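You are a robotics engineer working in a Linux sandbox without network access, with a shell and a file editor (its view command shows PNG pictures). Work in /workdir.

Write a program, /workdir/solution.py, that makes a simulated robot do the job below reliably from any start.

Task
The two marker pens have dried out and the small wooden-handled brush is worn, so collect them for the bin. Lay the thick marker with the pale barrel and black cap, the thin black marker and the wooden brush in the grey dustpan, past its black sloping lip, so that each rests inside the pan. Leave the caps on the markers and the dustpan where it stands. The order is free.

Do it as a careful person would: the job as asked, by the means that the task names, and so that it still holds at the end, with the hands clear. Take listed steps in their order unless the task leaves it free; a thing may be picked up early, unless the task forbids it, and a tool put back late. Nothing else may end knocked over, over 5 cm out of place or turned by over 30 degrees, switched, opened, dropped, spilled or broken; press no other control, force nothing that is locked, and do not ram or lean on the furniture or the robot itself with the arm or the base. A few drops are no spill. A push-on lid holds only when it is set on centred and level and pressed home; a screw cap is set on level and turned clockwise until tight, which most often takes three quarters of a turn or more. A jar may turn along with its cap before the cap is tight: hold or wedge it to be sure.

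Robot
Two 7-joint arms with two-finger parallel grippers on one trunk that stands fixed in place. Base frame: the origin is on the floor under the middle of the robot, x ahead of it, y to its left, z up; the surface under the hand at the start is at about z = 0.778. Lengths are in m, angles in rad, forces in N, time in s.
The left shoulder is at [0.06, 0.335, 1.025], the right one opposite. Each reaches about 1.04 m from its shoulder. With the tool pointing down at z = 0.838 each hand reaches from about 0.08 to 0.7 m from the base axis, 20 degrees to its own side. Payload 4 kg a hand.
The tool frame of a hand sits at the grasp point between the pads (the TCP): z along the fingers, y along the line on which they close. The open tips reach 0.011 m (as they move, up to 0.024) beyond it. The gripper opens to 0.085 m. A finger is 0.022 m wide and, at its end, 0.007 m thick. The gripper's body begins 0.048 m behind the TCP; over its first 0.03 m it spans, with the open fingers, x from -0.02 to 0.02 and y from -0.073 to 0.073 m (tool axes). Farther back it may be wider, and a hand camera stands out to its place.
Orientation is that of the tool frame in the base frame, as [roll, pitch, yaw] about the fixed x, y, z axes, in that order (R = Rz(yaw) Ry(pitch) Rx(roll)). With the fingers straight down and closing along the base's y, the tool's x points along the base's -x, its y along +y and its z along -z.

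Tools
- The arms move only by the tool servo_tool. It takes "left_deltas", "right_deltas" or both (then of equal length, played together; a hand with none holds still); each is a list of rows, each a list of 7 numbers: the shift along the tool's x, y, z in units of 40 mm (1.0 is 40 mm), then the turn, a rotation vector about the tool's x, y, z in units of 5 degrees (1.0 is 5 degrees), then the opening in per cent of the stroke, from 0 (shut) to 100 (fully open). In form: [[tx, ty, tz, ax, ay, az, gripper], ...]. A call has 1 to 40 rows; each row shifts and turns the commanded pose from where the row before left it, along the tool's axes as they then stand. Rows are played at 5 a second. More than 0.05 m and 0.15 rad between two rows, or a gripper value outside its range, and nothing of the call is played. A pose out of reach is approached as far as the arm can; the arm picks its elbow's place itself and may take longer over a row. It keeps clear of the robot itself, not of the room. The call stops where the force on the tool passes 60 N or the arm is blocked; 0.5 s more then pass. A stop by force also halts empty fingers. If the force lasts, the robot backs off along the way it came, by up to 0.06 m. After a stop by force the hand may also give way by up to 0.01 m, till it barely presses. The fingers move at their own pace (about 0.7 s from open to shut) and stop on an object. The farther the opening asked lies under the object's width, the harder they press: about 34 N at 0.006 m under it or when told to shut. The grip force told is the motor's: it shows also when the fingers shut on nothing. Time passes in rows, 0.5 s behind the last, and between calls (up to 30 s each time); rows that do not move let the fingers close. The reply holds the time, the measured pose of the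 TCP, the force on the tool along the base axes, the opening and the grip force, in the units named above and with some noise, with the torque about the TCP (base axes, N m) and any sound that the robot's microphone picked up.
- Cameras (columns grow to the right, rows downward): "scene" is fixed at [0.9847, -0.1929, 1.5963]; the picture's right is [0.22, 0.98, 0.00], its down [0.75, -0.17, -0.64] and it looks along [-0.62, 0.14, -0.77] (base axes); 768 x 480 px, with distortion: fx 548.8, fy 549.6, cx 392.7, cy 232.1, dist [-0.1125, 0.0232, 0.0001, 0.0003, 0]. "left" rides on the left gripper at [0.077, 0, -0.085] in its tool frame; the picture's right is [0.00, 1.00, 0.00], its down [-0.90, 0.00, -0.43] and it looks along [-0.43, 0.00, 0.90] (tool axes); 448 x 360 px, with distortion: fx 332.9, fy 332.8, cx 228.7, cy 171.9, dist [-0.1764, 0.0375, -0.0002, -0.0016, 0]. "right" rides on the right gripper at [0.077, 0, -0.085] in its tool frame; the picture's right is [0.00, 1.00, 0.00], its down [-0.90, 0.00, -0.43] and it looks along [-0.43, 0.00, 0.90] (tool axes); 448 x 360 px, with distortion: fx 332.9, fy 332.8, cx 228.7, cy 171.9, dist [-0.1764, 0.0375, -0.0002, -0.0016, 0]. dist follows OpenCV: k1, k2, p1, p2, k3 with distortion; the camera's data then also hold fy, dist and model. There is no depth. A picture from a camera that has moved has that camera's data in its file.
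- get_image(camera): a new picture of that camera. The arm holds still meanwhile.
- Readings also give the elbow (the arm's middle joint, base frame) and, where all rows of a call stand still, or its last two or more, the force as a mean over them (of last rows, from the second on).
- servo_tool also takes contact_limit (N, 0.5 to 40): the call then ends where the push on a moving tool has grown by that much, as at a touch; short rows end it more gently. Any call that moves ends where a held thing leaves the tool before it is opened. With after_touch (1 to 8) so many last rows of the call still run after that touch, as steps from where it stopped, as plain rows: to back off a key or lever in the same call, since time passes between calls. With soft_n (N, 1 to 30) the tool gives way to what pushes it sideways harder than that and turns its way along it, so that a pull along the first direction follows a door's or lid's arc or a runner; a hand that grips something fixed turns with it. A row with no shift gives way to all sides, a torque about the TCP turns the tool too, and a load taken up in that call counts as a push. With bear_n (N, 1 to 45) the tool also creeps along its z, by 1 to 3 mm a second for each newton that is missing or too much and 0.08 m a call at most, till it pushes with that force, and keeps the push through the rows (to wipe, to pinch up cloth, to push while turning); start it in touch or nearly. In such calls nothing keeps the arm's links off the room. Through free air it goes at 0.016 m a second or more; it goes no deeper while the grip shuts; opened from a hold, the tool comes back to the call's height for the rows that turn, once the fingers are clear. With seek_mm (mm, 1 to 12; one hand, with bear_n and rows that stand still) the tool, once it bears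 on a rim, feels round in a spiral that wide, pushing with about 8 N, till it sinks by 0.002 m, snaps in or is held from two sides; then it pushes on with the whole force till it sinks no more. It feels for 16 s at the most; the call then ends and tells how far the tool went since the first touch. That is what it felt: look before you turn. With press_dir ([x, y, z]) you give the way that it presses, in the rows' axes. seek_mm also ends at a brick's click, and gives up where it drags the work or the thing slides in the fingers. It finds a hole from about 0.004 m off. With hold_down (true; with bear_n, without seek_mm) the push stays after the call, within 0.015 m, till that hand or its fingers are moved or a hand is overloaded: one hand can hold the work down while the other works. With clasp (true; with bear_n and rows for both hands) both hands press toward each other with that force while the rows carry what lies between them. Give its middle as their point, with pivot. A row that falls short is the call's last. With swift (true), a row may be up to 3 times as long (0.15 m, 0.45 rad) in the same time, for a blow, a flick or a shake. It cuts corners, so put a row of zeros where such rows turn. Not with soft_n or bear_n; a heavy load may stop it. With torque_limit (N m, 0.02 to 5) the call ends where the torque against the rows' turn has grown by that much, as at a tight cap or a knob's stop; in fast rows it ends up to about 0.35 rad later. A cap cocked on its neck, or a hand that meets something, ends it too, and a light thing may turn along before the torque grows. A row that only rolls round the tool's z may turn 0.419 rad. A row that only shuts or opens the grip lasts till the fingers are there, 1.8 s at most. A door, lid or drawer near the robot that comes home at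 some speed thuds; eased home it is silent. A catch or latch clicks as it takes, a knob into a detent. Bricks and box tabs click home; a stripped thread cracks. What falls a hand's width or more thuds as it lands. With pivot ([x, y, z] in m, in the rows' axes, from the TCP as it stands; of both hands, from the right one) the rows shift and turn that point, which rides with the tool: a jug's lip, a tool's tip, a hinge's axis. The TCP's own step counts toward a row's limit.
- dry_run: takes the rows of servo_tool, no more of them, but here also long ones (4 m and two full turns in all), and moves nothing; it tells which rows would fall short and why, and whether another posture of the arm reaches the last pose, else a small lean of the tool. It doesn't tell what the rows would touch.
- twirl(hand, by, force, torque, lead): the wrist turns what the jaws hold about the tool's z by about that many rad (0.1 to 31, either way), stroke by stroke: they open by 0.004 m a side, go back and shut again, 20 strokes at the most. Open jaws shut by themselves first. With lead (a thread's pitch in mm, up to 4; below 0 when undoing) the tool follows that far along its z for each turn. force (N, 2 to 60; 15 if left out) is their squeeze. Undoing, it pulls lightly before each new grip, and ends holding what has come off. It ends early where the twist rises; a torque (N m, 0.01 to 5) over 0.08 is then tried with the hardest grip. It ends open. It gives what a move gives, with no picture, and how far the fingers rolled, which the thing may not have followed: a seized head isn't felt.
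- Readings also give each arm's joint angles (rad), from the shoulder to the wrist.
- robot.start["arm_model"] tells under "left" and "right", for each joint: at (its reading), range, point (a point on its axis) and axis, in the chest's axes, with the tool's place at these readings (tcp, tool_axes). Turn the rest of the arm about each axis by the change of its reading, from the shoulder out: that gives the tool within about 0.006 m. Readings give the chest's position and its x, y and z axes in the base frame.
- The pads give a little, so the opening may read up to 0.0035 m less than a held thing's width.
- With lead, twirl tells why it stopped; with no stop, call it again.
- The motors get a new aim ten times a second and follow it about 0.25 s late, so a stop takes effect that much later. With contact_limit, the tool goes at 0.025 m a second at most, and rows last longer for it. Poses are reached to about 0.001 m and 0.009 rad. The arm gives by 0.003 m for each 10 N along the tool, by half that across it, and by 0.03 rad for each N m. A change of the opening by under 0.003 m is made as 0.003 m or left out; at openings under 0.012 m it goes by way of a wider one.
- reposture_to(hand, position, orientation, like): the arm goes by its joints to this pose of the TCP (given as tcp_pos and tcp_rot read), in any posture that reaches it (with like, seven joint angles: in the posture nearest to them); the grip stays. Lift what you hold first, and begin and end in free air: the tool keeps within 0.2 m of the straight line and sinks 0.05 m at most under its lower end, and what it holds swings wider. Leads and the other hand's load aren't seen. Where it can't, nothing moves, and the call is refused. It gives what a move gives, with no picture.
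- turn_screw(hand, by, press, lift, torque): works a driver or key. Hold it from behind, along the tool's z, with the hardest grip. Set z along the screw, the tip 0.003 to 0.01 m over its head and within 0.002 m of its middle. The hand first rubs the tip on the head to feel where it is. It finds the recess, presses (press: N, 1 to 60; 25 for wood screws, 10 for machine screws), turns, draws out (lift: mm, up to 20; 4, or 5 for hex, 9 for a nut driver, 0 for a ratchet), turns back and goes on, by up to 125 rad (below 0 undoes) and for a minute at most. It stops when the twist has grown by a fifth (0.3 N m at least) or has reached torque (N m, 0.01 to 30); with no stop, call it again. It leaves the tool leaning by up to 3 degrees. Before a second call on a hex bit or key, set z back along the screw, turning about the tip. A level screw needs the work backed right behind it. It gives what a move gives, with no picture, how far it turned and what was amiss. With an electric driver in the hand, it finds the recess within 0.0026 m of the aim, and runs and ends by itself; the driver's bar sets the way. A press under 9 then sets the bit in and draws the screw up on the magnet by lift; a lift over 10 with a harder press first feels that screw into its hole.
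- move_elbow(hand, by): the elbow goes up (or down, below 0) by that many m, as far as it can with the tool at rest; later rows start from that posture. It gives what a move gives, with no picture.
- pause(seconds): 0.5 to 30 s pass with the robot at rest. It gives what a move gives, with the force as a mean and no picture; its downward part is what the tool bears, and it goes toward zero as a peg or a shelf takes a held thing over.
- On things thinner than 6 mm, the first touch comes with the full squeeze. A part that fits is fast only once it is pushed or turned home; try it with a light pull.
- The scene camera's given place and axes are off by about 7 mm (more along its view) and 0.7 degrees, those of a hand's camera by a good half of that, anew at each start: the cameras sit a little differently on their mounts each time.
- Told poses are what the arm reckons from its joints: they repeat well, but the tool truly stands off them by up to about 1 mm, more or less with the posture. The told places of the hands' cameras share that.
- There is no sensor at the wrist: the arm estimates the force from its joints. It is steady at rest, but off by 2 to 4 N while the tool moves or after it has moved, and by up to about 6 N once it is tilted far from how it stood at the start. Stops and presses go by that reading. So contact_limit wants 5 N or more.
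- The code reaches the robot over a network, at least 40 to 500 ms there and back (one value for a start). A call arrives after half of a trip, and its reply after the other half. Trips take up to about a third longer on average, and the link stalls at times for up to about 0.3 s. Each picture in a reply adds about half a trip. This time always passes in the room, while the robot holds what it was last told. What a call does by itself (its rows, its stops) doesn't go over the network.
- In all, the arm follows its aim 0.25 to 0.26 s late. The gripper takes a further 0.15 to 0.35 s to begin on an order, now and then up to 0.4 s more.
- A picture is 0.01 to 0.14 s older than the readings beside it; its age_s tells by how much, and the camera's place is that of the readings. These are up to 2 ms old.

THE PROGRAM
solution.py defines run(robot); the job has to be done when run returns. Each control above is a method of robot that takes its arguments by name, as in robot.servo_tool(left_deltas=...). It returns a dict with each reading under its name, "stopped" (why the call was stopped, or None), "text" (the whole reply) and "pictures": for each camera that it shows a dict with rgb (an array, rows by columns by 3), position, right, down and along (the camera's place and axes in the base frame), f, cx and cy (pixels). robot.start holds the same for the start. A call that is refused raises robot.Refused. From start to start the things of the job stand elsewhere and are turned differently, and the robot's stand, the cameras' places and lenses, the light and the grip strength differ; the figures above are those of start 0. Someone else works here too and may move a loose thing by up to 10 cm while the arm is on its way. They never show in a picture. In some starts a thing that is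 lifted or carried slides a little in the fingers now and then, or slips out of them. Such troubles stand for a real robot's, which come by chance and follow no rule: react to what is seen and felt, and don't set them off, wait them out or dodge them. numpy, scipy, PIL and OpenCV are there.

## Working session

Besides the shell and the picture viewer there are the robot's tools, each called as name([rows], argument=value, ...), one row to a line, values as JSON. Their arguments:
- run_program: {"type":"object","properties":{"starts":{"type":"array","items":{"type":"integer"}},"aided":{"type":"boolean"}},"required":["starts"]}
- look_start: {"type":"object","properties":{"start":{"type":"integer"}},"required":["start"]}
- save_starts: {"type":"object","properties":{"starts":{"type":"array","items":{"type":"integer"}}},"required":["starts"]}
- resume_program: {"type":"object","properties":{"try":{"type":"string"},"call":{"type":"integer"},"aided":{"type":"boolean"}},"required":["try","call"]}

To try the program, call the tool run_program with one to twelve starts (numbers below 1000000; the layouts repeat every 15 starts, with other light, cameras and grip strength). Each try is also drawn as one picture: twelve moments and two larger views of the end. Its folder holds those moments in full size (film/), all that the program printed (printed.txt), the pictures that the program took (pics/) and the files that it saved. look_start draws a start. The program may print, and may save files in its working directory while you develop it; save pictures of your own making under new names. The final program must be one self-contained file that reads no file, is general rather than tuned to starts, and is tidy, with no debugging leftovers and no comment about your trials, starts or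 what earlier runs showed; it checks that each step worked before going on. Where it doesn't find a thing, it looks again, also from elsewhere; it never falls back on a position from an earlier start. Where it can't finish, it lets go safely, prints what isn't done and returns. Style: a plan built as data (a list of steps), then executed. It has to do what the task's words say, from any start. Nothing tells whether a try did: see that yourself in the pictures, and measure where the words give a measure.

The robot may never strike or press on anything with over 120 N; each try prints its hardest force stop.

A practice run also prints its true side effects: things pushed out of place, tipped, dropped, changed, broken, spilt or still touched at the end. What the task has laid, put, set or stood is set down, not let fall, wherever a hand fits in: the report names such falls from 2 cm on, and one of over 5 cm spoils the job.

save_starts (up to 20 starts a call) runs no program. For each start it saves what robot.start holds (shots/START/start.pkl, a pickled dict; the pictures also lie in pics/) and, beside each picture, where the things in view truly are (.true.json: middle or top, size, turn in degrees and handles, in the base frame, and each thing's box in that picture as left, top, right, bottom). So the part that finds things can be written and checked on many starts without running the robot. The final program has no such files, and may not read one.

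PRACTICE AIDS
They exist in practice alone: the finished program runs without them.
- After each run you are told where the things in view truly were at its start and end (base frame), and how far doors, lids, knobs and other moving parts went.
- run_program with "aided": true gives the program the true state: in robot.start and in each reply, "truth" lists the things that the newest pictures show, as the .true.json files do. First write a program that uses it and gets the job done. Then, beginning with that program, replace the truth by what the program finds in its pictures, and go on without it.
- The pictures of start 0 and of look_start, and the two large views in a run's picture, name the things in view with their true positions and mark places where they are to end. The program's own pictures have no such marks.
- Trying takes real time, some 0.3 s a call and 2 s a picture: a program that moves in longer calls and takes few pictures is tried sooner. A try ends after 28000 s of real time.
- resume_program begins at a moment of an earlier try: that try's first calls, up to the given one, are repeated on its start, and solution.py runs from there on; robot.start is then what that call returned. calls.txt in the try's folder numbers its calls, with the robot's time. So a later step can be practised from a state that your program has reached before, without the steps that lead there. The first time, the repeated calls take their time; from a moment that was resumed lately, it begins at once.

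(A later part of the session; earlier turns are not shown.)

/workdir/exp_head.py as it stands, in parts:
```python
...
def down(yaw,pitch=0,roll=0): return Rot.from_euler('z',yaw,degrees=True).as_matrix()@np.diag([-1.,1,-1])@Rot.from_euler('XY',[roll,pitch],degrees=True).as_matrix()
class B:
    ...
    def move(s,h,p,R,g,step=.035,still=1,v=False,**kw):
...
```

run_program(starts=[1,2,3,4,5,6,8,10,13,14], aided=true)

```text
start 1: the program ran to its end; ended at 86 s after 52 calls; force stops 0; side effects: none; picture: runs/004_start1/film.png
truly, at the start (base frame, m): thick marker middle [0.711, 0.055, 0.783], turned 1.0 degrees; dustpan top [0.439, -0.233, 0.78], turned 84.0 degrees; thin marker middle [0.719, 0.134, 0.78], turned -129.0 degrees; suede brush middle [0.473, 0.03, 0.789], turned 154.0 degrees; flask cap middle [0.732, 0.271, 0.98], turned -96.0 degrees; bottle cap middle [0.738, 0.175, 0.947], turned -96.0 degrees; mobile phone middle [0.566, 0.164, 0.78], turned -80.0 degrees; vacuum flask middle [0.732, 0.271, 0.872], turned -96.0 degrees; drinking bottle middle [0.738, 0.175, 0.861], turned -96.0 degrees; dustpan middle [0.435, -0.271, 0.807], turned 84.0 degrees; thin marker cap middle [0.68, 0.166, 0.782], turned -129.0 degrees; earbud case lid middle [0.663, 0.092, 0.793], turned to -0.0 degrees (shut 0.0, open 105.0); earbud case middle [0.663, 0.092, 0.782], turned -96.0 degrees; thick marker cap middle [0.71, 0.105, 0.784], turned 1.0 degrees; peanut middle [0.817, 0.147, 0.782], turned -66.0 degrees; peanut middle [0.824, 0.208, 0.782], turned 43.0 degrees
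truly, at the end (base frame, m): thick marker middle [0.448, -0.254, 0.786], turned -97.0 degrees; dustpan top [0.439, -0.233, 0.78], turned 84.0 degrees; thin marker middle [0.719, 0.134, 0.78], turned -129.0 degrees; suede brush middle [0.429, -0.197, 0.793], turned -6.0 degrees; mobile phone middle [0.566, 0.164, 0.78], turned -80.0 degrees; earbud case lid middle [0.663, 0.092, 0.793], turned to -0.0 degrees (shut 0.0, open 105.0); bottle cap middle [0.738, 0.175, 0.947], turned -96.0 degrees; earbud case middle [0.663, 0.092, 0.782], turned -96.0 degrees; thin marker cap middle [0.68, 0.166, 0.782], turned -129.0 degrees; drinking bottle middle [0.738, 0.175, 0.861], turned -96.0 degrees; flask cap middle [0.732, 0.271, 0.98], turned -96.0 degrees; dustpan middle [0.435, -0.271, 0.807], turned 84.0 degrees; single boot upper from beside the row middle [0.758, -0.121, 0.829]; thick marker cap middle [0.497, -0.26, 0.787], turned -97.0 degrees; vacuum flask middle [0.732, 0.271, 0.872], turned -96.0 degrees; top boot upper from the left pile of two middle [0.458, -0.652, 0.85]
truly, parts that move: earbud case lid turns from 0 (shut) to 105 (open) degrees: -0 at the start, -0 to -0 on the way, -0 at the end

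start 2: the program ran to its end; ended at 86 s after 52 calls; force stops 0; side effects: none; picture: runs/004_start2/film.png
truly, at the start (base frame, m): thick marker middle [0.654, 0.114, 0.794], turned 5.0 degrees; dustpan top [0.37, -0.137, 0.791], turned 104.0 degrees; thin marker middle [0.655, 0.193, 0.792], turned -125.0 degrees; suede brush middle [0.456, 0.108, 0.8], turned -2.0 degrees; flask cap middle [0.658, 0.331, 0.991], turned -92.0 degrees; bottle cap middle [0.671, 0.236, 0.958], turned -92.0 degrees; vacuum flask middle [0.658, 0.331, 0.883], turned -92.0 degrees; drinking bottle middle [0.671, 0.236, 0.872], turned -92.0 degrees; mobile phone middle [0.501, 0.212, 0.791], turned -76.0 degrees; thin marker cap middle [0.614, 0.223, 0.793], turned -125.0 degrees; dustpan middle [0.379, -0.173, 0.818], turned 104.0 degrees; earbud case lid middle [0.603, 0.148, 0.804], turned to -0.0 degrees (shut 0.0, open 105.0); earbud case middle [0.603, 0.147, 0.793], turned -92.0 degrees; thick marker cap middle [0.649, 0.164, 0.795], turned 5.0 degrees; peanut middle [0.755, 0.275, 0.793], turned 47.0 degrees; peanut middle [0.753, 0.214, 0.793], turned -62.0 degrees
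truly, at the end (base frame, m): thick marker middle [0.385, -0.154, 0.797], turned -77.0 degrees; dustpan top [0.37, -0.137, 0.791], turned 104.0 degrees; thin marker middle [0.656, 0.194, 0.792], turned -124.0 degrees; suede brush middle [0.346, -0.106, 0.804], turned 14.0 degrees; earbud case lid middle [0.603, 0.148, 0.804], turned to -0.0 degrees (shut 0.0, open 105.0); bottle cap middle [0.671, 0.236, 0.958], turned -92.0 degrees; earbud case middle [0.603, 0.147, 0.793], turned -92.0 degrees; thick marker cap middle [0.433, -0.143, 0.799], turned -77.0 degrees; mobile phone middle [0.501, 0.212, 0.791], turned -76.0 degrees; single boot upper from beside the row middle [0.714, -0.058, 0.84]; dustpan middle [0.379, -0.173, 0.818], turned 104.0 degrees; drinking bottle middle [0.671, 0.236, 0.872], turned -92.0 degrees; thin marker cap middle [0.615, 0.223, 0.793], turned -124.0 degrees; flask cap middle [0.658, 0.331, 0.991], turned -92.0 degrees; top boot upper from the left pile of two middle [0.455, -0.61, 0.861]; vacuum flask middle [0.658, 0.331, 0.883], turned -92.0 degrees
truly, parts that move: earbud case lid turns from 0 (shut) to 105 (open) degrees: -0 at the start, -0 to -0 on the way, -0 at the end

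start 3: the program ran to its end; ended at 87 s after 52 calls; force stops 0; side effects: none; picture: runs/004_start3/film.png
truly, at the start (base frame, m): thick marker middle [0.667, 0.093, 0.78], turned 6.0 degrees; dustpan top [0.422, -0.218, 0.777], turned 89.0 degrees; thin marker middle [0.668, 0.172, 0.778], turned -124.0 degrees; suede brush middle [0.403, 0.012, 0.786], turned 7.0 degrees; dustpan middle [0.421, -0.256, 0.804], turned 89.0 degrees; bottle cap middle [0.683, 0.215, 0.944], turned -91.0 degrees; flask cap middle [0.669, 0.31, 0.977], turned -91.0 degrees; mobile phone middle [0.513, 0.189, 0.777], turned -75.0 degrees; drinking bottle middle [0.683, 0.215, 0.858], turned -91.0 degrees; earbud case lid middle [0.616, 0.126, 0.79], turned to -0.0 degrees (shut 0.0, open 105.0); vacuum flask middle [0.669, 0.31, 0.869], turned -91.0 degrees; earbud case middle [0.616, 0.126, 0.779], turned -91.0 degrees; thin marker cap middle [0.626, 0.201, 0.779], turned -124.0 degrees; thick marker cap middle [0.662, 0.142, 0.781], turned 6.0 degrees; single boot upper from beside the row middle [0.729, -0.078, 0.826]
truly, at the end (base frame, m): thick marker middle [0.432, -0.236, 0.783], turned -92.0 degrees; dustpan top [0.422, -0.218, 0.777], turned 89.0 degrees; thin marker middle [0.668, 0.172, 0.778], turned -124.0 degrees; suede brush middle [0.406, -0.182, 0.79], turned -1.0 degrees; earbud case lid middle [0.616, 0.126, 0.79], turned to -0.0 degrees (shut 0.0, open 105.0); bottle cap middle [0.683, 0.215, 0.944], turned -91.0 degrees; earbud case middle [0.616, 0.126, 0.779], turned -91.0 degrees; mobile phone middle [0.513, 0.189, 0.777], turned -75.0 degrees; drinking bottle middle [0.683, 0.215, 0.858], turned -91.0 degrees; thin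 marker cap middle [0.626, 0.201, 0.779], turned -124.0 degrees; single boot upper from beside the row middle [0.729, -0.078, 0.826]; flask cap middle [0.669, 0.31, 0.977], turned -91.0 degrees; dustpan middle [0.421, -0.256, 0.804], turned 89.0 degrees; thick marker cap middle [0.481, -0.237, 0.785], turned -92.0 degrees; vacuum flask middle [0.669, 0.31, 0.869], turned -91.0 degrees; peanut middle [0.765, 0.194, 0.779], turned -61.0 degrees
truly, parts that move: earbud case lid turns from 0 (shut) to 105 (open) degrees: -0 at the start, -0 to -0 on the way, -0 at the end

start 4: the program ran to its end; ended at 81 s after 52 calls; force stops 0; side effects: none; picture: runs/004_start4/film.png
truly, at the start (base frame, m): thick marker middle [0.635, 0.137, 0.791], turned 10.0 degrees; dustpan top [0.413, -0.273, 0.789], turned -83.0 degrees; thin marker middle [0.63, 0.215, 0.789], turned -120.0 degrees; suede brush middle [0.382, 0.036, 0.798], turned -107.0 degrees; bottle cap middle [0.643, 0.259, 0.956], turned -87.0 degrees; flask cap middle [0.622, 0.353, 0.988], turned -87.0 degrees; mobile phone middle [0.474, 0.222, 0.789], turned -71.0 degrees; drinking bottle middle [0.643, 0.259, 0.87], turned -87.0 degrees; earbud case lid middle [0.582, 0.166, 0.802], turned to -0.0 degrees (shut 0.0, open 105.0); earbud case middle [0.582, 0.165, 0.79], turned -87.0 degrees; dustpan middle [0.409, -0.235, 0.815], turned -83.0 degrees; vacuum flask middle [0.622, 0.353, 0.881], turned -87.0 degrees; thin marker cap middle [0.587, 0.241, 0.791], turned -120.0 degrees; thick marker cap middle [0.626, 0.185, 0.793], turned 10.0 degrees; single boot upper from beside the row middle [0.709, -0.03, 0.837]; peanut middle [0.725, 0.244, 0.79], turned -57.0 degrees
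truly, at the end (base frame, m): thick marker middle [0.42, -0.252, 0.795], turned -84.0 degrees; dustpan top [0.413, -0.273, 0.789], turned -83.0 degrees; thin marker middle [0.63, 0.215, 0.789], turned -120.0 degrees; suede brush middle [0.429, -0.297, 0.802], turned -173.0 degrees; earbud case lid middle [0.582, 0.166, 0.802], turned to -0.0 degrees (shut 0.0, open 105.0); earbud case middle [0.582, 0.165, 0.79], turned -87.0 degrees; bottle cap middle [0.643, 0.259, 0.956], turned -87.0 degrees; single boot upper from beside the row middle [0.709, -0.03, 0.837]; mobile phone middle [0.474, 0.222, 0.789], turned -71.0 degrees; drinking bottle middle [0.643, 0.259, 0.87], turned -87.0 degrees; thin marker cap middle [0.587, 0.241, 0.791], turned -120.0 degrees; flask cap middle [0.622, 0.353, 0.988], turned -87.0 degrees; thick marker cap middle [0.469, -0.246, 0.796], turned -84.0 degrees; vacuum flask middle [0.622, 0.353, 0.881], turned -87.0 degrees; peanut middle [0.725, 0.244, 0.79], turned -57.0 degrees; dustpan middle [0.409, -0.235, 0.815], turned -83.0 degrees
truly, parts that move: earbud case lid turns from 0 (shut) to 105 (open) degrees: -0 at the start, -0 to -0 on the way, -0 at the end

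start 5: the program ran to its end; ended at 73 s after 52 calls; force stops 0; side effects: none; picture: runs/004_start5/film.png
truly, at the start (base frame, m): thick marker middle [0.655, 0.169, 0.781], turned 9.0 degrees; dustpan top [0.446, -0.201, 0.779], turned -10.0 degrees; thin marker middle [0.652, 0.248, 0.779], turned -121.0 degrees; suede brush middle [0.468, 0.086, 0.788], turned -161.0 degrees; flask cap middle [0.646, 0.385, 0.978], turned -89.0 degrees; bottle cap middle [0.665, 0.291, 0.946], turned -89.0 degrees; mobile phone middle [0.496, 0.257, 0.779], turned -73.0 degrees; drinking bottle middle [0.665, 0.291, 0.86], turned -89.0 degrees; vacuum flask middle [0.646, 0.385, 0.871], turned -89.0 degrees; earbud case lid middle [0.602, 0.199, 0.792], turned to -0.0 degrees (shut 0.0, open 105.0); thin marker cap middle [0.609, 0.275, 0.781], turned -121.0 degrees; earbud case middle [0.602, 0.199, 0.78], turned -89.0 degrees; thick marker cap middle [0.647, 0.218, 0.783], turned 9.0 degrees; dustpan middle [0.409, -0.195, 0.806], turned -10.0 degrees; peanut middle [0.747, 0.275, 0.78], turned -58.0 degrees; peanut middle [0.746, 0.336, 0.78], turned 51.0 degrees
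truly, at the end (base frame, m): thick marker middle [0.428, -0.188, 0.785], turned -11.0 degrees; dustpan top [0.446, -0.202, 0.779], turned -10.0 degrees; thin marker middle [0.652, 0.248, 0.779], turned -121.0 degrees; suede brush middle [0.483, -0.194, 0.792], turned -100.0 degrees; thick marker cap middle [0.437, -0.139, 0.786], turned -11.0 degrees; earbud case lid middle [0.602, 0.199, 0.792], turned to -0.0 degrees (shut 0.0, open 105.0); single boot upper from beside the row middle [0.725, 0.001, 0.827]; earbud case middle [0.602, 0.199, 0.78], turned -89.0 degrees; bottle cap middle [0.665, 0.291, 0.946], turned -89.0 degrees; mobile phone middle [0.496, 0.257, 0.779], turned -73.0 degrees; dustpan middle [0.409, -0.195, 0.806], turned -10.0 degrees; drinking bottle middle [0.665, 0.291, 0.86], turned -89.0 degrees; thin marker cap middle [0.609, 0.275, 0.781], turned -121.0 degrees; flask cap middle [0.646, 0.385, 0.978], turned -89.0 degrees; leather offcut middle [0.384, -0.701, 0.775], turned -99.0 degrees; top boot upper from the left pile of two middle [0.501, -0.566, 0.849]
truly, parts that move: earbud case lid turns from 0 (shut) to 105 (open) degrees: -0 at the start, -0 to -0 on the way, -0 at the end

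start 6: the program ran to its end; ended at 74 s after 52 calls; force stops 0; side effects: none; picture: runs/004_start6/film.png
truly, at the start (base frame, m): thick marker middle [0.717, 0.142, 0.782], turned 8.0 degrees; dustpan top [0.483, -0.178, 0.78], turned 91.0 degrees; thin marker middle [0.714, 0.22, 0.78], turned -122.0 degrees; suede brush middle [0.578, 0.063, 0.789], turned 99.0 degrees; dustpan middle [0.483, -0.216, 0.807], turned 91.0 degrees; flask cap middle [0.71, 0.358, 0.979], turned -89.0 degrees; bottle cap middle [0.728, 0.264, 0.947], turned -89.0 degrees; mobile phone middle [0.559, 0.232, 0.78], turned -73.0 degrees; vacuum flask middle [0.71, 0.358, 0.872], turned -89.0 degrees; drinking bottle middle [0.728, 0.264, 0.861], turned -89.0 degrees; earbud case lid middle [0.664, 0.172, 0.793], turned to -0.0 degrees (shut 0.0, open 105.0); thin marker cap middle [0.672, 0.248, 0.782], turned -122.0 degrees; earbud case middle [0.664, 0.172, 0.781], turned -89.0 degrees; thick marker cap middle [0.709, 0.19, 0.784], turned 8.0 degrees; single boot upper from beside the row middle [0.785, -0.028, 0.828]; peanut middle [0.81, 0.246, 0.781], turned -59.0 degrees
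truly, at the end (base frame, m): thick marker middle [0.494, -0.198, 0.786], turned -90.0 degrees; dustpan top [0.483, -0.178, 0.78], turned 91.0 degrees; thin marker middle [0.717, 0.224, 0.78], turned -117.0 degrees; suede brush middle [0.467, -0.144, 0.793], turned 1.0 degrees; earbud case lid middle [0.664, 0.172, 0.793], turned to -0.0 degrees (shut 0.0, open 105.0); dustpan middle [0.483, -0.216, 0.807], turned 91.0 degrees; mobile phone middle [0.559, 0.232, 0.78], turned -73.0 degrees; earbud case middle [0.664, 0.172, 0.781], turned -89.0 degrees; thick marker cap middle [0.544, -0.197, 0.787], turned -90.0 degrees; bottle cap middle [0.728, 0.264, 0.947], turned -89.0 degrees; single boot upper from beside the row middle [0.785, -0.028, 0.828]; thin marker cap middle [0.672, 0.248, 0.782], turned -117.0 degrees; drinking bottle middle [0.728, 0.264, 0.861], turned -89.0 degrees; flask cap middle [0.71, 0.358, 0.979], turned -89.0 degrees; vacuum flask middle [0.71, 0.358, 0.872], turned -89.0 degrees; leather offcut middle [0.434, -0.725, 0.776], turned -99.0 degrees
truly, parts that move: earbud case lid turns from 0 (shut) to 105 (open) degrees: -0 at the start, -0 to -0 on the way, -0 at the end

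start 8: the program ran to its end; ended at 74 s after 52 calls; force stops 0; side effects: none; picture: runs/004_start8/film.png
truly, at the start (base frame, m): thick marker middle [0.716, 0.225, 0.792], turned 14.0 degrees; dustpan top [0.479, -0.154, 0.79], turned -175.0 degrees; thin marker middle [0.706, 0.303, 0.79], turned -116.0 degrees; suede brush middle [0.466, 0.128, 0.799], turned -91.0 degrees; dustpan middle [0.517, -0.151, 0.817], turned -175.0 degrees; bottle cap middle [0.716, 0.348, 0.957], turned -84.0 degrees; flask cap middle [0.689, 0.44, 0.989], turned -84.0 degrees; mobile phone middle [0.55, 0.299, 0.79], turned -68.0 degrees; earbud case lid middle [0.661, 0.251, 0.803], turned to -0.0 degrees (shut 0.0, open 105.0); drinking bottle middle [0.716, 0.348, 0.871], turned -84.0 degrees; earbud case middle [0.661, 0.25, 0.791], turned -84.0 degrees; thin marker cap middle [0.661, 0.326, 0.792], turned -116.0 degrees; vacuum flask middle [0.689, 0.44, 0.882], turned -84.0 degrees; thick marker cap middle [0.704, 0.273, 0.794], turned 14.0 degrees; peanut middle [0.799, 0.339, 0.791], turned -53.0 degrees; single boot upper from beside the row middle [0.801, 0.064, 0.838]
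truly, at the end (base frame, m): thick marker middle [0.496, -0.143, 0.796], turned 4.0 degrees; dustpan top [0.479, -0.154, 0.79], turned -176.0 degrees; thin marker middle [0.706, 0.303, 0.79], turned -116.0 degrees; suede brush middle [0.443, -0.14, 0.803], turned -86.0 degrees; thick marker cap middle [0.492, -0.093, 0.797], turned 4.0 degrees; dustpan middle [0.517, -0.151, 0.817], turned -176.0 degrees; earbud case lid middle [0.661, 0.251, 0.803], turned to -0.0 degrees (shut 0.0, open 105.0); earbud case middle [0.661, 0.25, 0.791], turned -84.0 degrees; mobile phone middle [0.55, 0.299, 0.79], turned -68.0 degrees; single boot upper from beside the row middle [0.801, 0.064, 0.838]; bottle cap middle [0.716, 0.348, 0.957], turned -84.0 degrees; thin marker cap middle [0.661, 0.326, 0.792], turned -116.0 degrees; drinking bottle middle [0.716, 0.348, 0.871], turned -84.0 degrees
truly, parts that move: earbud case lid turns from 0 (shut) to 105 (open) degrees: -0 at the start, -0 to -0 on the way, -0 at the end

start 10: the program ran to its end; ended at 84 s after 52 calls; force stops 0; side effects: none; picture: runs/004_start10/film.png
truly, at the start (base frame, m): thick marker middle [0.656, 0.192, 0.795], turned 13.0 degrees; dustpan top [0.47, -0.156, 0.792], turned 9.0 degrees; thin marker middle [0.647, 0.271, 0.792], turned -117.0 degrees; suede brush middle [0.484, 0.09, 0.801], turned -70.0 degrees; bottle cap middle [0.658, 0.315, 0.959], turned -85.0 degrees; flask cap middle [0.632, 0.407, 0.992], turned -85.0 degrees; dustpan middle [0.432, -0.161, 0.819], turned 9.0 degrees; mobile phone middle [0.491, 0.269, 0.792], turned -69.0 degrees; drinking bottle middle [0.658, 0.315, 0.873], turned -85.0 degrees; vacuum flask middle [0.632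, 0.407, 0.884], turned -85.0 degrees; earbud case lid middle [0.601, 0.219, 0.805], turned to -0.0 degrees (shut 0.0, open 105.0); thin marker cap middle [0.602, 0.294, 0.794], turned -117.0 degrees; earbud case middle [0.601, 0.218, 0.794], turned -85.0 degrees; thick marker cap middle [0.645, 0.24, 0.796], turned 13.0 degrees; peanut middle [0.741, 0.304, 0.794], turned -55.0 degrees; peanut middle [0.735, 0.365, 0.794], turned 55.0 degrees
truly, at the end (base frame, m): thick marker middle [0.448, -0.15, 0.798], turned 8.0 degrees; dustpan top [0.47, -0.156, 0.792], turned 9.0 degrees; thin marker middle [0.649, 0.273, 0.792], turned -116.0 degrees; suede brush middle [0.503, -0.135, 0.805], turned -81.0 degrees; thick marker cap middle [0.441, -0.101, 0.799], turned 8.0 degrees; dustpan middle [0.432, -0.162, 0.819], turned 9.0 degrees; earbud case lid middle [0.601, 0.219, 0.805], turned to -0.0 degrees (shut 0.0, open 105.0); single boot upper from beside the row middle [0.738, 0.029, 0.841]; earbud case middle [0.601, 0.218, 0.794], turned -85.0 degrees; mobile phone middle [0.491, 0.269, 0.792], turned -69.0 degrees; bottle cap middle [0.658, 0.315, 0.959], turned -85.0 degrees; drinking bottle middle [0.658, 0.315, 0.873], turned -85.0 degrees; thin marker cap middle [0.603, 0.295, 0.794], turned -116.0 degrees; flask cap middle [0.632, 0.407, 0.992], turned -85.0 degrees; leather offcut middle [0.444, -0.694, 0.788], turned -95.0 degrees; vacuum flask middle [0.632, 0.407, 0.884], turned -85.0 degrees
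truly, parts that move: earbud case lid turns from 0 (shut) to 105 (open) degrees: -0 at the start, -0 to -0 on the way, -0 at the end

start 13: the program crashed; ended at 14 s after 16 calls; force stops 0; side effects: none; picture: runs/004_start13/film.png
truly, at the start (base frame, m): thick marker middle [0.652, 0.105, 0.779], turned 6.0 degrees; dustpan top [0.402, -0.227, 0.777], turned 88.0 degrees; thin marker middle [0.652, 0.184, 0.777], turned -124.0 degrees; suede brush middle [0.444, 0.095, 0.786], turned -3.0 degrees; flask cap middle [0.653, 0.322, 0.976], turned -91.0 degrees; bottle cap middle [0.668, 0.227, 0.944], turned -91.0 degrees; vacuum flask middle [0.653, 0.322, 0.869], turned -91.0 degrees; drinking bottle middle [0.668, 0.227, 0.858], turned -91.0 degrees; mobile phone middle [0.498, 0.201, 0.777], turned -75.0 degrees; thin marker cap middle [0.611, 0.213, 0.779], turned -124.0 degrees; earbud case lid middle [0.601, 0.138, 0.79], turned to -0.0 degrees (shut 0.0, open 105.0); thick marker cap middle [0.647, 0.154, 0.781], turned 6.0 degrees; earbud case middle [0.601, 0.137, 0.778], turned -91.0 degrees; peanut middle [0.75, 0.268, 0.778], turned 48.0 degrees; peanut middle [0.758, 0.237, 0.778], turned -20.0 degrees; dustpan middle [0.401, -0.265, 0.804], turned 88.0 degrees
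truly, at the end (base frame, m): thick marker middle [0.652, 0.105, 0.779], turned 6.0 degrees; dustpan top [0.402, -0.227, 0.777], turned 88.0 degrees; thin marker middle [0.652, 0.184, 0.777], turned -124.0 degrees; suede brush middle [0.444, 0.095, 0.786], turned -3.0 degrees; bottle cap middle [0.668, 0.227, 0.944], turned -91.0 degrees; flask cap middle [0.653, 0.322, 0.976], turned -91.0 degrees; mobile phone middle [0.498, 0.201, 0.777], turned -75.0 degrees; drinking bottle middle [0.668, 0.227, 0.858], turned -91.0 degrees; earbud case lid middle [0.601, 0.138, 0.79], turned to -0.0 degrees (shut 0.0, open 105.0); earbud case middle [0.601, 0.137, 0.778], turned -91.0 degrees; thin marker cap middle [0.611, 0.213, 0.779], turned -124.0 degrees; vacuum flask middle [0.653, 0.322, 0.869], turned -91.0 degrees; thick marker cap middle [0.647, 0.154, 0.781], turned 6.0 degrees; top boot upper from the left pile of two middle [0.465, -0.622, 0.847]; bottom boot upper from the left pile of two middle [0.466, -0.622, 0.838]; leather offcut middle [0.341, -0.752, 0.773], turned -101.0 degrees
truly, parts that move: earbud case lid turns from 0 (shut) to 105 (open) degrees: -0 at the start, -0 to -0 on the way, -0 at the end
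Traceback (most recent call last):
  File "solution.py", line 52, in run
    b.move('left',[c[0],c[1],z],R,g,step=.004,contact_limit=8)
    ~~~~~~^^^^^^^^^^^^^^^^^^^^^^^^^^^^^^^^^^^^^^^^^^^^^^^^^^^^
  File "solution.py", line 16, in move
    r=s.r.servo_tool(**{h+'_deltas':np.array(rows).tolist()},**kw); s.st=r; s.tr(r)
Refused: the rows must be a list of 1 to 40 entries

start 14: the program ran to its end; ended at 78 s after 52 calls; force stops 0; side effects: none; picture: runs/004_start14/film.png
truly, at the start (base frame, m): thick marker middle [0.695, 0.12, 0.782], turned 8.0 degrees; dustpan top [0.466, -0.241, 0.779], turned -79.0 degrees; thin marker middle [0.693, 0.199, 0.779], turned -122.0 degrees; suede brush middle [0.489, 0.081, 0.788], turned -155.0 degrees; flask cap middle [0.688, 0.336, 0.979], turned -89.0 degrees; bottle cap middle [0.706, 0.242, 0.946], turned -89.0 degrees; mobile phone middle [0.537, 0.209, 0.779], turned -73.0 degrees; drinking bottle middle [0.706, 0.242, 0.86], turned -89.0 degrees; vacuum flask middle [0.688, 0.336, 0.871], turned -89.0 degrees; earbud case lid middle [0.643, 0.15, 0.792], turned to -0.0 degrees (shut 0.0, open 105.0); thin marker cap middle [0.65, 0.226, 0.781], turned -122.0 degrees; earbud case middle [0.643, 0.15, 0.781], turned -89.0 degrees; thick marker cap middle [0.688, 0.169, 0.783], turned 8.0 degrees; dustpan middle [0.458, -0.204, 0.806], turned -79.0 degrees; peanut middle [0.788, 0.225, 0.781], turned -59.0 degrees; peanut middle [0.787, 0.286, 0.781], turned 50.0 degrees
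truly, at the end (base frame, m): thick marker middle [0.472, -0.219, 0.785], turned -80.0 degrees; dustpan top [0.466, -0.241, 0.779], turned -79.0 degrees; thin marker middle [0.693, 0.199, 0.779], turned -122.0 degrees; suede brush middle [0.482, -0.263, 0.792], turned -169.0 degrees; earbud case lid middle [0.643, 0.15, 0.792], turned to -0.0 degrees (shut 0.0, open 105.0); mobile phone middle [0.537, 0.209, 0.779], turned -73.0 degrees; earbud case middle [0.643, 0.15, 0.781], turned -89.0 degrees; bottle cap middle [0.706, 0.242, 0.946], turned -89.0 degrees; thick marker cap middle [0.521, -0.21, 0.786], turned -80.0 degrees; drinking bottle middle [0.706, 0.242, 0.86], turned -89.0 degrees; thin marker cap middle [0.65, 0.226, 0.781], turned -122.0 degrees; single boot upper from beside the row middle [0.764, -0.049, 0.828]; dustpan middle [0.458, -0.204, 0.806], turned -79.0 degrees; flask cap middle [0.688, 0.336, 0.979], turned -89.0 degrees; vacuum flask middle [0.688, 0.336, 0.871], turned -89.0 degrees; peanut middle [0.788, 0.225, 0.781], turned -59.0 degrees
truly, parts that move: earbud case lid turns from 0 (shut) to 105 (open) degrees: -0 at the start, -0 to -0 on the way, -0 at the end
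```

```bash
cd /workdir; grep MOVED runs/004_*/ev.txt | cut -c10-170; cut -c1-150 runs/004_start1/ev.txt | grep -v "cap" | sed 's/the force on the tool changed by as much as was asked.*got//' | head -32; cat runs/004_start13/ev.txt | cut -c1-400; for s in 2 3 4 5 6 8 10 14; do echo $s; grep held runs/004_start$s/ev.txt | grep -v cap | awk '{$1="";$2="";print}' | cut -c1-58 | sed -n '1p;6p;10p;15p' | tr '\n' '|'; echo; done
```

```text
start2/ev.txt:MOVED 32.9 leather offcut [0.329, -0.737, 0.787] [0.382, -0.72, 0.787] -102.0 -102.0 tcp [0.375, -0.1569, 0.9317]
start2/ev.txt:MOVED 32.9 leather offcut [0.382, -0.72, 0.787] [0.329, -0.737, 0.787] -102.0 -102.0 tcp [0.375, -0.1569, 0.9317]
start2/ev.txt:MOVED 32.9 leather offcut [0.329, -0.737, 0.787] [0.382, -0.72, 0.787] -102.0 -102.0 tcp [0.375, -0.1569, 0.9317]
start2/ev.txt:MOVED 34.7 leather offcut [0.382, -0.72, 0.787] [0.329, -0.737, 0.787] -102.0 -102.0 tcp [0.3754, -0.1553, 0.8815]
start2/ev.txt:MOVED 34.7 leather offcut [0.329, -0.737, 0.787] [0.382, -0.72, 0.787] -102.0 -102.0 tcp [0.3754, -0.1553, 0.8815]
start2/ev.txt:MOVED 38.1 leather offcut [0.382, -0.72, 0.787] [0.329, -0.737, 0.787] -102.0 -102.0 tcp [0.3745, -0.1574, 0.8268]
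start2/ev.txt:MOVED 38.1 leather offcut [0.329, -0.737, 0.787] [0.382, -0.72, 0.787] -102.0 -102.0 tcp [0.3745, -0.1574, 0.8268]
start2/ev.txt:MOVED 41.5 leather offcut [0.382, -0.72, 0.787] [0.329, -0.737, 0.787] -102.0 -102.0 tcp [0.374, -0.1569, 0.816]
start2/ev.txt:MOVED 41.5 leather offcut [0.329, -0.737, 0.787] [0.382, -0.72, 0.787] -102.0 -102.0 tcp [0.374, -0.1569, 0.816]
start2/ev.txt:MOVED 43.2 leather offcut [0.382, -0.72, 0.787] [0.329, -0.737, 0.787] -102.0 -102.0 tcp [0.3742, -0.1566, 0.8158]
start2/ev.txt:MOVED 43.2 leather offcut [0.329, -0.737, 0.787] [0.382, -0.72, 0.787] -102.0 -102.0 tcp [0.3742, -0.1566, 0.8158]
start2/ev.txt:MOVED 45.5 leather offcut [0.382, -0.72, 0.787] [0.329, -0.737, 0.787] -102.0 -102.0 tcp [0.3732, -0.1569, 1.0167]
start2/ev.txt:MOVED 45.5 leather offcut [0.329, -0.737, 0.787] [0.382, -0.72, 0.787] -102.0 -102.0 tcp [0.3732, -0.1569, 1.0167]
start2/ev.txt:MOVED 45.5 leather offcut [0.382, -0.72, 0.787] [0.329, -0.737, 0.787] -102.0 -102.0 tcp [0.3732, -0.1569, 1.0167]
start2/ev.txt:MOVED 45.5 leather offcut [0.329, -0.737, 0.787] [0.382, -0.72, 0.787] -102.0 -102.0 tcp [0.3732, -0.1569, 1.0167]
start2/ev.txt:MOVED 70.4 leather offcut [0.382, -0.72, 0.787] [0.329, -0.737, 0.787] -102.0 -102.0 tcp [0.3615, -0.1025, 0.9367]
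start2/ev.txt:MOVED 70.4 leather offcut [0.329, -0.737, 0.787] [0.382, -0.72, 0.787] -102.0 -102.0 tcp [0.3615, -0.1025, 0.9367]
start2/ev.txt:MOVED 70.4 leather offcut [0.382, -0.72, 0.787] [0.329, -0.737, 0.787] -102.0 -102.0 tcp [0.3615, -0.1025, 0.9367]
start2/ev.txt:MOVED 70.4 leather offcut [0.329, -0.737, 0.787] [0.382, -0.72, 0.787] -102.0 -102.0 tcp [0.3615, -0.1025, 0.9367]
start2/ev.txt:MOVED 72.3 leather offcut [0.382, -0.72, 0.787] [0.329, -0.737, 0.787] -102.0 -102.0 tcp [0.3619, -0.1026, 0.8855]
start2/ev.txt:MOVED 72.3 leather offcut [0.329, -0.737, 0.787] [0.382, -0.72, 0.787] -102.0 -102.0 tcp [0.3619, -0.1026, 0.8855]
start2/ev.txt:MOVED 75.5 leather offcut [0.382, -0.72, 0.787] [0.329, -0.737, 0.787] -102.0 -102.0 tcp [0.3613, -0.1027, 0.8305]
start2/ev.txt:MOVED 75.5 leather offcut [0.329, -0.737, 0.787] [0.382, -0.72, 0.787] -102.0 -102.0 tcp [0.3613, -0.1027, 0.8305]
start2/ev.txt:MOVED 78.4 leather offcut [0.382, -0.72, 0.787] [0.329, -0.737, 0.787] -102.0 -102.0 tcp [0.3619, -0.1023, 0.8205]
start2/ev.txt:MOVED 78.4 leather offcut [0.329, -0.737, 0.787] [0.382, -0.72, 0.787] -102.0 -102.0 tcp [0.3619, -0.1023, 0.8205]
start2/ev.txt:MOVED 80.0 leather offcut [0.382, -0.72, 0.787] [0.329, -0.737, 0.787] -102.0 -102.0 tcp [0.3619, -0.1023, 0.8205]
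start2/ev.txt:MOVED 80.0 leather offcut [0.329, -0.737, 0.787] [0.382, -0.72, 0.787] -102.0 -102.0 tcp [0.3619, -0.1023, 0.8205]
start2/ev.txt:MOVED 82.2 leather offcut [0.382, -0.72, 0.787] [0.329, -0.737, 0.787] -102.0 -102.0 tcp [0.3621, -0.1023, 1.0207]
start2/ev.txt:MOVED 82.2 leather offcut [0.329, -0.737, 0.787] [0.382, -0.72, 0.787] -102.0 -102.0 tcp [0.3621, -0.1023, 1.0207]
start2/ev.txt:MOVED 82.2 leather offcut [0.382, -0.72, 0.787] [0.329, -0.737, 0.787] -102.0 -102.0 tcp [0.3621, -0.1023, 1.0207]
start2/ev.txt:MOVED 82.2 leather offcut [0.329, -0.737, 0.787] [0.382, -0.72, 0.787] -102.0 -102.0 tcp [0.3621, -0.1023, 1.0207]
start4/ev.txt:MOVED 30.5 leather offcut [0.381, -0.739, 0.785] [0.432, -0.718, 0.785] -97.0 -97.0 tcp [0.4109, -0.253, 0.9293]
start4/ev.txt:MOVED 30.5 leather offcut [0.432, -0.718, 0.785] [0.381, -0.739, 0.785] -97.0 -97.0 tcp [0.4109, -0.253, 0.9293]
start4/ev.txt:MOVED 30.5 leather offcut [0.381, -0.739, 0.785] [0.432, -0.718, 0.785] -97.0 -97.0 tcp [0.4109, -0.253, 0.9293]
start4/ev.txt:MOVED 32.1 leather offcut [0.432, -0.718, 0.785] [0.381, -0.739, 0.785] -97.0 -97.0 tcp [0.4104, -0.2531, 0.8797]
start4/ev.txt:MOVED 32.1 leather offcut [0.381, -0.739, 0.785] [0.432, -0.718, 0.785] -97.0 -97.0 tcp [0.4104, -0.2531, 0.8797]
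start4/ev.txt:MOVED 35.4 leather offcut [0.432, -0.718, 0.785] [0.381, -0.739, 0.785] -97.0 -97.0 tcp [0.4106, -0.2532, 0.8236]
start4/ev.txt:MOVED 35.4 leather offcut [0.381, -0.739, 0.785] [0.432, -0.718, 0.785] -97.0 -97.0 tcp [0.4106, -0.2532, 0.8236]
start4/ev.txt:MOVED 38.3 leather offcut [0.432, -0.718, 0.785] [0.381, -0.739, 0.785] -97.0 -97.0 tcp [0.4103, -0.2534, 0.814]
start4/ev.txt:MOVED 38.3 leather offcut [0.381, -0.739, 0.785] [0.432, -0.718, 0.785] -97.0 -97.0 tcp [0.4103, -0.2534, 0.814]
start4/ev.txt:MOVED 39.8 leather offcut [0.432, -0.718, 0.785] [0.381, -0.739, 0.785] -97.0 -97.0 tcp [0.4103, -0.2534, 0.814]
start4/ev.txt:MOVED 39.8 leather offcut [0.381, -0.739, 0.785] [0.432, -0.718, 0.785] -97.0 -97.0 tcp [0.4103, -0.2534, 0.814]
start4/ev.txt:MOVED 41.9 leather offcut [0.432, -0.718, 0.785] [0.381, -0.739, 0.785] -97.0 -97.0 tcp [0.4105, -0.2523, 0.998]
start4/ev.txt:MOVED 41.9 leather offcut [0.381, -0.739, 0.785] [0.432, -0.718, 0.785] -97.0 -97.0 tcp [0.4105, -0.2523, 0.998]
start4/ev.txt:MOVED 41.9 leather offcut [0.432, -0.718, 0.785] [0.381, -0.739, 0.785] -97.0 -97.0 tcp [0.4105, -0.2523, 0.998]
start4/ev.txt:MOVED 41.9 leather offcut [0.381, -0.739, 0.785] [0.432, -0.718, 0.785] -97.0 -97.0 tcp [0.4105, -0.2523, 0.998]
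start4/ev.txt:MOVED 47.1 leather offcut [0.432, -0.718, 0.785] [0.381, -0.739, 0.785] -97.0 -97.0 tcp [0.3769, 0.0205, 1.01]
start4/ev.txt:MOVED 64.5 leather offcut [0.381, -0.739, 0.785] [0.432, -0.718, 0.785] -97.0 -97.0 tcp [0.4152, -0.2772, 0.9333]
start4/ev.txt:MOVED 64.5 leather offcut [0.432, -0.718, 0.785] [0.381, -0.739, 0.785] -97.0 -97.0 tcp [0.4152, -0.2772, 0.9333]
start4/ev.txt:MOVED 64.5 leather offcut [0.381, -0.739, 0.785] [0.432, -0.718, 0.785] -97.0 -97.0 tcp [0.4152, -0.2772, 0.9333]
start4/ev.txt:MOVED 67.4 leather offcut [0.432, -0.718, 0.785] [0.381, -0.739, 0.785] -97.0 -97.0 tcp [0.4112, -0.2968, 0.8836]
start4/ev.txt:MOVED 67.4 leather offcut [0.381, -0.739, 0.785] [0.432, -0.718, 0.785] -97.0 -97.0 tcp [0.4112, -0.2968, 0.8836]
start4/ev.txt:MOVED 70.5 leather offcut [0.432, -0.718, 0.785] [0.381, -0.739, 0.785] -97.0 -97.0 tcp [0.4133, -0.3002, 0.8295]
start4/ev.txt:MOVED 70.5 leather offcut [0.381, -0.739, 0.785] [0.432, -0.718, 0.785] -97.0 -97.0 tcp [0.4133, -0.3002, 0.8295]
start4/ev.txt:MOVED 73.6 leather offcut [0.432, -0.718, 0.785] [0.381, -0.739, 0.785] -97.0 -97.0 tcp [0.4118, -0.2997, 0.8183]
start4/ev.txt:MOVED 73.6 leather offcut [0.381, -0.739, 0.785] [0.432, -0.718, 0.785] -97.0 -97.0 tcp [0.4118, -0.2997, 0.8183]
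start4/ev.txt:MOVED 75.1 leather offcut [0.432, -0.718, 0.785] [0.381, -0.739, 0.785] -97.0 -97.0 tcp [0.4121, -0.299, 0.8185]
start4/ev.txt:MOVED 75.1 leather offcut [0.381, -0.739, 0.785] [0.432, -0.718, 0.785] -97.0 -97.0 tcp [0.4121, -0.299, 0.8185]
start4/ev.txt:MOVED 76.8 leather offcut [0.432, -0.718, 0.785] [0.381, -0.739, 0.785] -97.0 -97.0 tcp [0.4111, -0.2981, 0.8737]
start4/ev.txt:MOVED 76.8 leather offcut [0.381, -0.739, 0.785] [0.432, -0.718, 0.785] -97.0 -97.0 tcp [0.4111, -0.2981, 0.8737]
start4/ev.txt:MOVED 76.8 leather offcut [0.432, -0.718, 0.785] [0.381, -0.739, 0.785] -97.0 -97.0 tcp [0.4111, -0.2981, 0.8737]
start4/ev.txt:MOVED 76.8 leather offcut [0.381, -0.739, 0.785] [0.432, -0.718, 0.785] -97.0 -97.0 tcp [0.4111, -0.2981, 0.8737]
start6/ev.txt:MOVED 21.1 thin marker [0.714, 0.22, 0.78] [0.717, 0.224, 0.78] -122.0 -117.0 tcp [0.7191, 0.132, 0.7999]
   held 24.7 thick marker [-0.01  -0.001  0.018] 90 0.0144 31.7 None []
24.7 None [0.7115, 0.0446, 0.8011] [2.1, 0.2, 1.3] 0.0144 31.7 ['left_mean force', 'right_mean force']
   held 26.0 thick marker [-0.01  -0.001  0.018] 90 0.0144 31.5 None []
   held 28.3 thick marker [-0.01   0.     0.019] 90 0.0144 31.8 None []
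   held 31.2 thick marker [-0.011 -0.     0.019] 90 0.0141 31.6 None []
   held 34.0 thick marker [-0.01  -0.     0.019] 90 0.0141 31.9 None []
   held 35.6 thick marker [-0.011 -0.001  0.019] 90 0.0141 31.5 None []
   held 38.9 thick marker [-0.011 -0.     0.019] 90 0.0141 31.8 None []
   held 42.1 thick marker [-0.011  0.     0.019] 90 0.0141 31.9 stopped in row 13 (left hand): the force on the tool changed by as much as was asked; 
42.1 stopped in row 13 (left hand): the force on the tool changed by as much as was asked; the commanded pose now lies on the row's line, as far along
pick z 0.8005
   held 43.6 thick marker [-0.011  0.     0.019] 90 0.0294 0.1 None []
   held 62.1 suede brush [0.015 0.    0.016] 0 0.0317 31.9 None []
62.1 None [0.4584, 0.0368, 0.8049] [-0.4, -0.5, -0.5] 0.0317 31.9 ['left_mean force', 'right_mean force']
   held 63.5 suede brush [ 0.016 -0.     0.016] 0 0.0317 31.9 None []
   held 64.7 suede brush [ 0.016 -0.     0.016] 0 0.0317 31.6 None []
   held 68.1 suede brush [ 0.015 -0.     0.015] 0 0.0317 31.4 None []
   held 71.2 suede brush [0.015 0.    0.016] 0 0.0317 31.8 None []
   held 72.8 suede brush [0.015 0.001 0.016] 1 0.0317 32.0 None []
   held 76.1 suede brush [ 0.015 -0.     0.016] 0 0.0317 32.1 None []
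   held 79.2 suede brush [0.014 0.001 0.016] 0 0.0317 31.3 stopped in row 11 (left hand): the force on the tool changed by as much as was asked; the c
79.2 stopped in row 11 (left hand): the force on the tool changed by as much as was asked; the commanded pose now lies on the row's line, as far along
pick z 0.805
   held 80.6 suede brush [0.014 0.    0.016] 0 0.0515 0.2 None []
2
  thick marker [-0.011 0.001 0.018] 90 0.0145 42.8 None []|  thick marker [-0.011 -0. 0.019] 89 0.014 42.1 None []|  suede brush [ 0.017 -0.001 0.016] 0 0.0315 42.1 None []|  suede brush [ 0.016 -0. 0.016] 0 0.0315 43.0 None []|
3
  thick marker [-0.01 0. 0.017] 90 0.0144 34.5 None []|  thick marker [-0.01 0.001 0.017] 90 0.014 35.0 None []|  suede brush [0.017 0. 0.015] 0 0.0316 34.7 None []|  suede brush [0.017 0. 0.017] 0 0.0316 35.2 None []|
4
  thick marker [-0.01 -0. 0.019] 90 0.0144 31.5 None []|  thick marker [-0.01 -0. 0.02] 90 0.0144 32.2 None []|  suede brush [-0.016 0. 0.016] 0 0.032 32.1 None []|  suede brush [-0.017 -0. 0.017] 1 0.032 31.8 None []|
5
  thick marker [-0.01 -0. 0.019] 90 0.0143 35.1 None []|  thick marker [-0.01 -0. 0.018] 90 0.0143 34.6 None []|  suede brush [-0.016 -0.001 0.017] 0 0.0316 34.4 None []|  suede brush [-0.015 -0. 0.017] 0 0.0316 35.3 None []|
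6
  thick marker [-0.01 -0. 0.018] 90 0.0143 38.5 None []|  thick marker [-0.01 -0. 0.017] 89 0.014 38.6 None []|  suede brush [0.017 0. 0.017] 0 0.032 38.5 None []|  suede brush [ 0.016 -0.001 0.017] 0 0.0317 38.6 None []|
8
  thick marker [-0.01 0. 0.019] 90 0.014 31.8 None []|  thick marker [-0.011 0. 0.018] 90 0.0137 31.7 None []|  suede brush [-0.017 0. 0.017] 0 0.032 31.4 None []|  suede brush [-0.017 0. 0.021] 0 0.032 31.8 None []|
10
  thick marker [-0.01 -0. 0.017] 90 0.0143 37.3 None []|  thick marker [-0.01 0. 0.018] 89 0.014 37.3 None []|  suede brush [-0.016 -0. 0.017] 0 0.0319 36.7 None []|  suede brush [-0.016 0. 0.017] 0 0.0319 36.9 None []|
14
  thick marker [-0.01 0. 0.017] 89 0.0144 41.8 None []|  thick marker [-0.01 0. 0.017] 90 0.0144 41.8 None []|  suede brush [-0.016 0. 0.016] 0 0.0316 41.9 None []|  suede brush [-0.016 0. 0.015] 0 0.0316 42.0 None []|
```

```bash
cd /workdir; grep held runs/004_start8/ev.txt | grep brush | cut -c1-75; cut -c1-110 runs/004_start13/calls.txt | tail -12; python3 -c "
from dev import *
import glob
print(glob.glob('runs/004_start13/pics/*.png'))
"
```

```text
   held 54.1 suede brush [-0.017  0.     0.017] 0 0.032 31.4 None []
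   held 55.4 suede brush [-0.017  0.     0.018] 1 0.032 31.9 None []
   held 56.8 suede brush [-0.017  0.     0.018] 0 0.032 32.2 None []
   held 58.5 suede brush [-0.016  0.     0.017] 0 0.032 31.9 None []
   held 60.7 suede brush [-0.017  0.     0.021] 0 0.032 32.2 None []
   held 62.2 suede brush [-0.017  0.     0.021] 0 0.032 31.8 None []
   held 65.5 suede brush [-0.017  0.     0.02 ] 0 0.032 31.8 None []
   held 68.0 suede brush [-0.017 -0.     0.02 ] 0 0.032 32.2 stopped in row
   held 69.7 suede brush [-0.017 -0.     0.02 ] 0 0.0515 0.1 None []
4 7.2 s servo_tool
5 7.3 s get_image
6 7.5 s get_image
7 8.6 s servo_tool
8 8.7 s get_image
9 10.4 s servo_tool
10 11.3 s servo_tool
11 12.1 s servo_tool
12 12.2 s get_image
13 13.1 s servo_tool
14 13.2 s get_image
15 14.1 s servo_tool
['runs/004_start13/pics/000_scene.png', 'runs/004_start13/pics/000_left.png', 'runs/004_start13/pics/007_scene.png', 'runs/004_start13/pics/013_left.png', 'runs/004_start13/pics/006_left.png', 'runs/004_start13/pics/000_right.png', 'runs/004_start13/pics/002_right.png', 'runs/004_start13/pics/009_left.png', 'runs/004_start13/pics/016_left.png']
```

View /workdir/runs/004_start13/film.png

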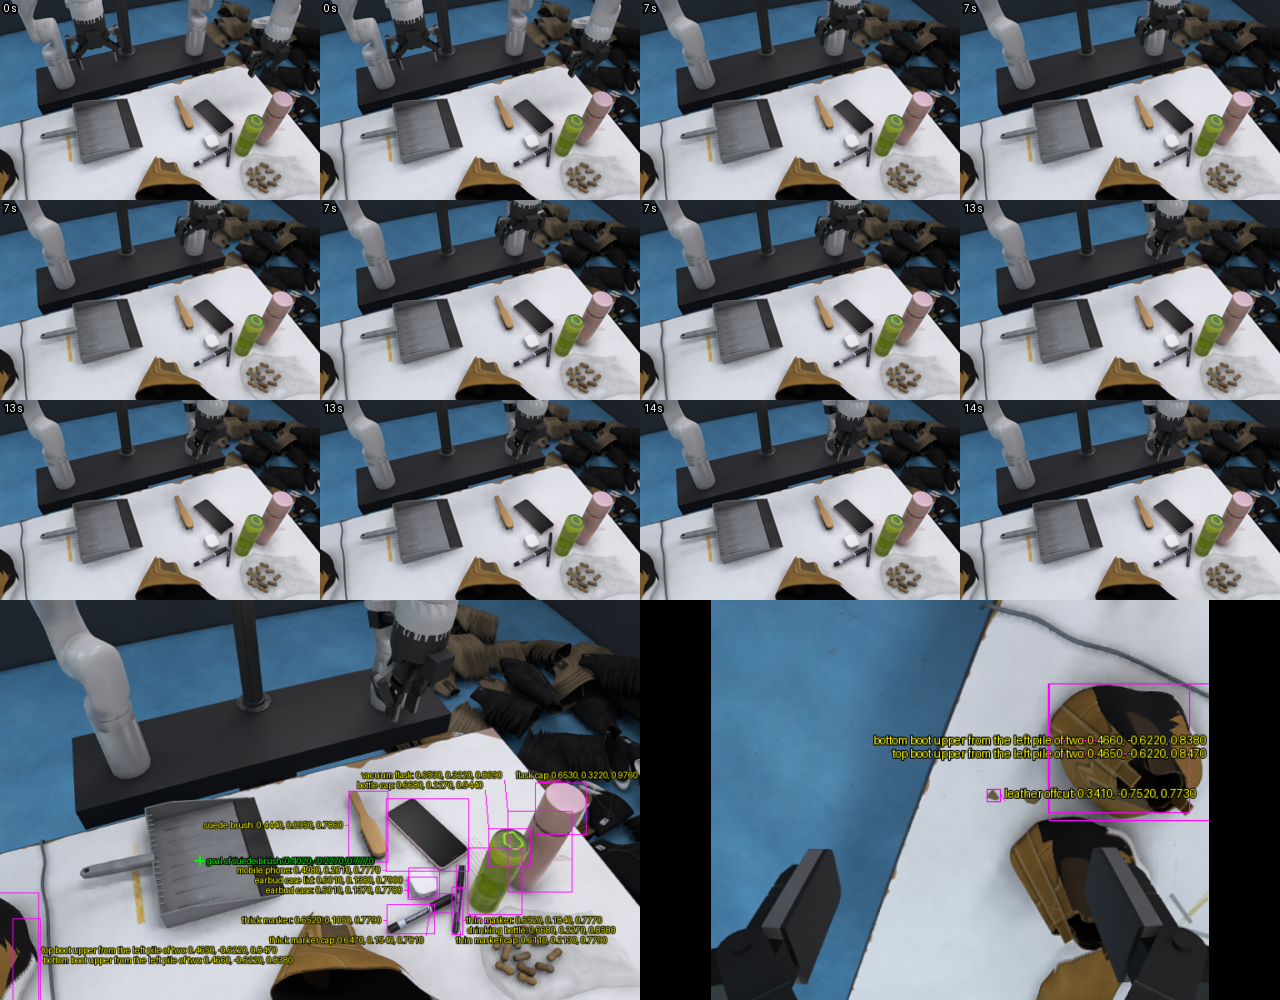

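```bash
cd /workdir; cp solution.py exp4.py; cat exp_head.py - > solution.py <<'E'
def run(robot):
    b=B(robot); print(robot.start.get('text','')[:420])
    for p,R in (([.44,.12,1.12],down(0,8)),([.6,.13,1.08],down(80)),([.65,.1,1.0],down(96))):
        r=b.move('left',p,R,100); print(r['stopped']); print(r['text'][:330].replace('\n',' '))
E
```

```text
(no output)
```

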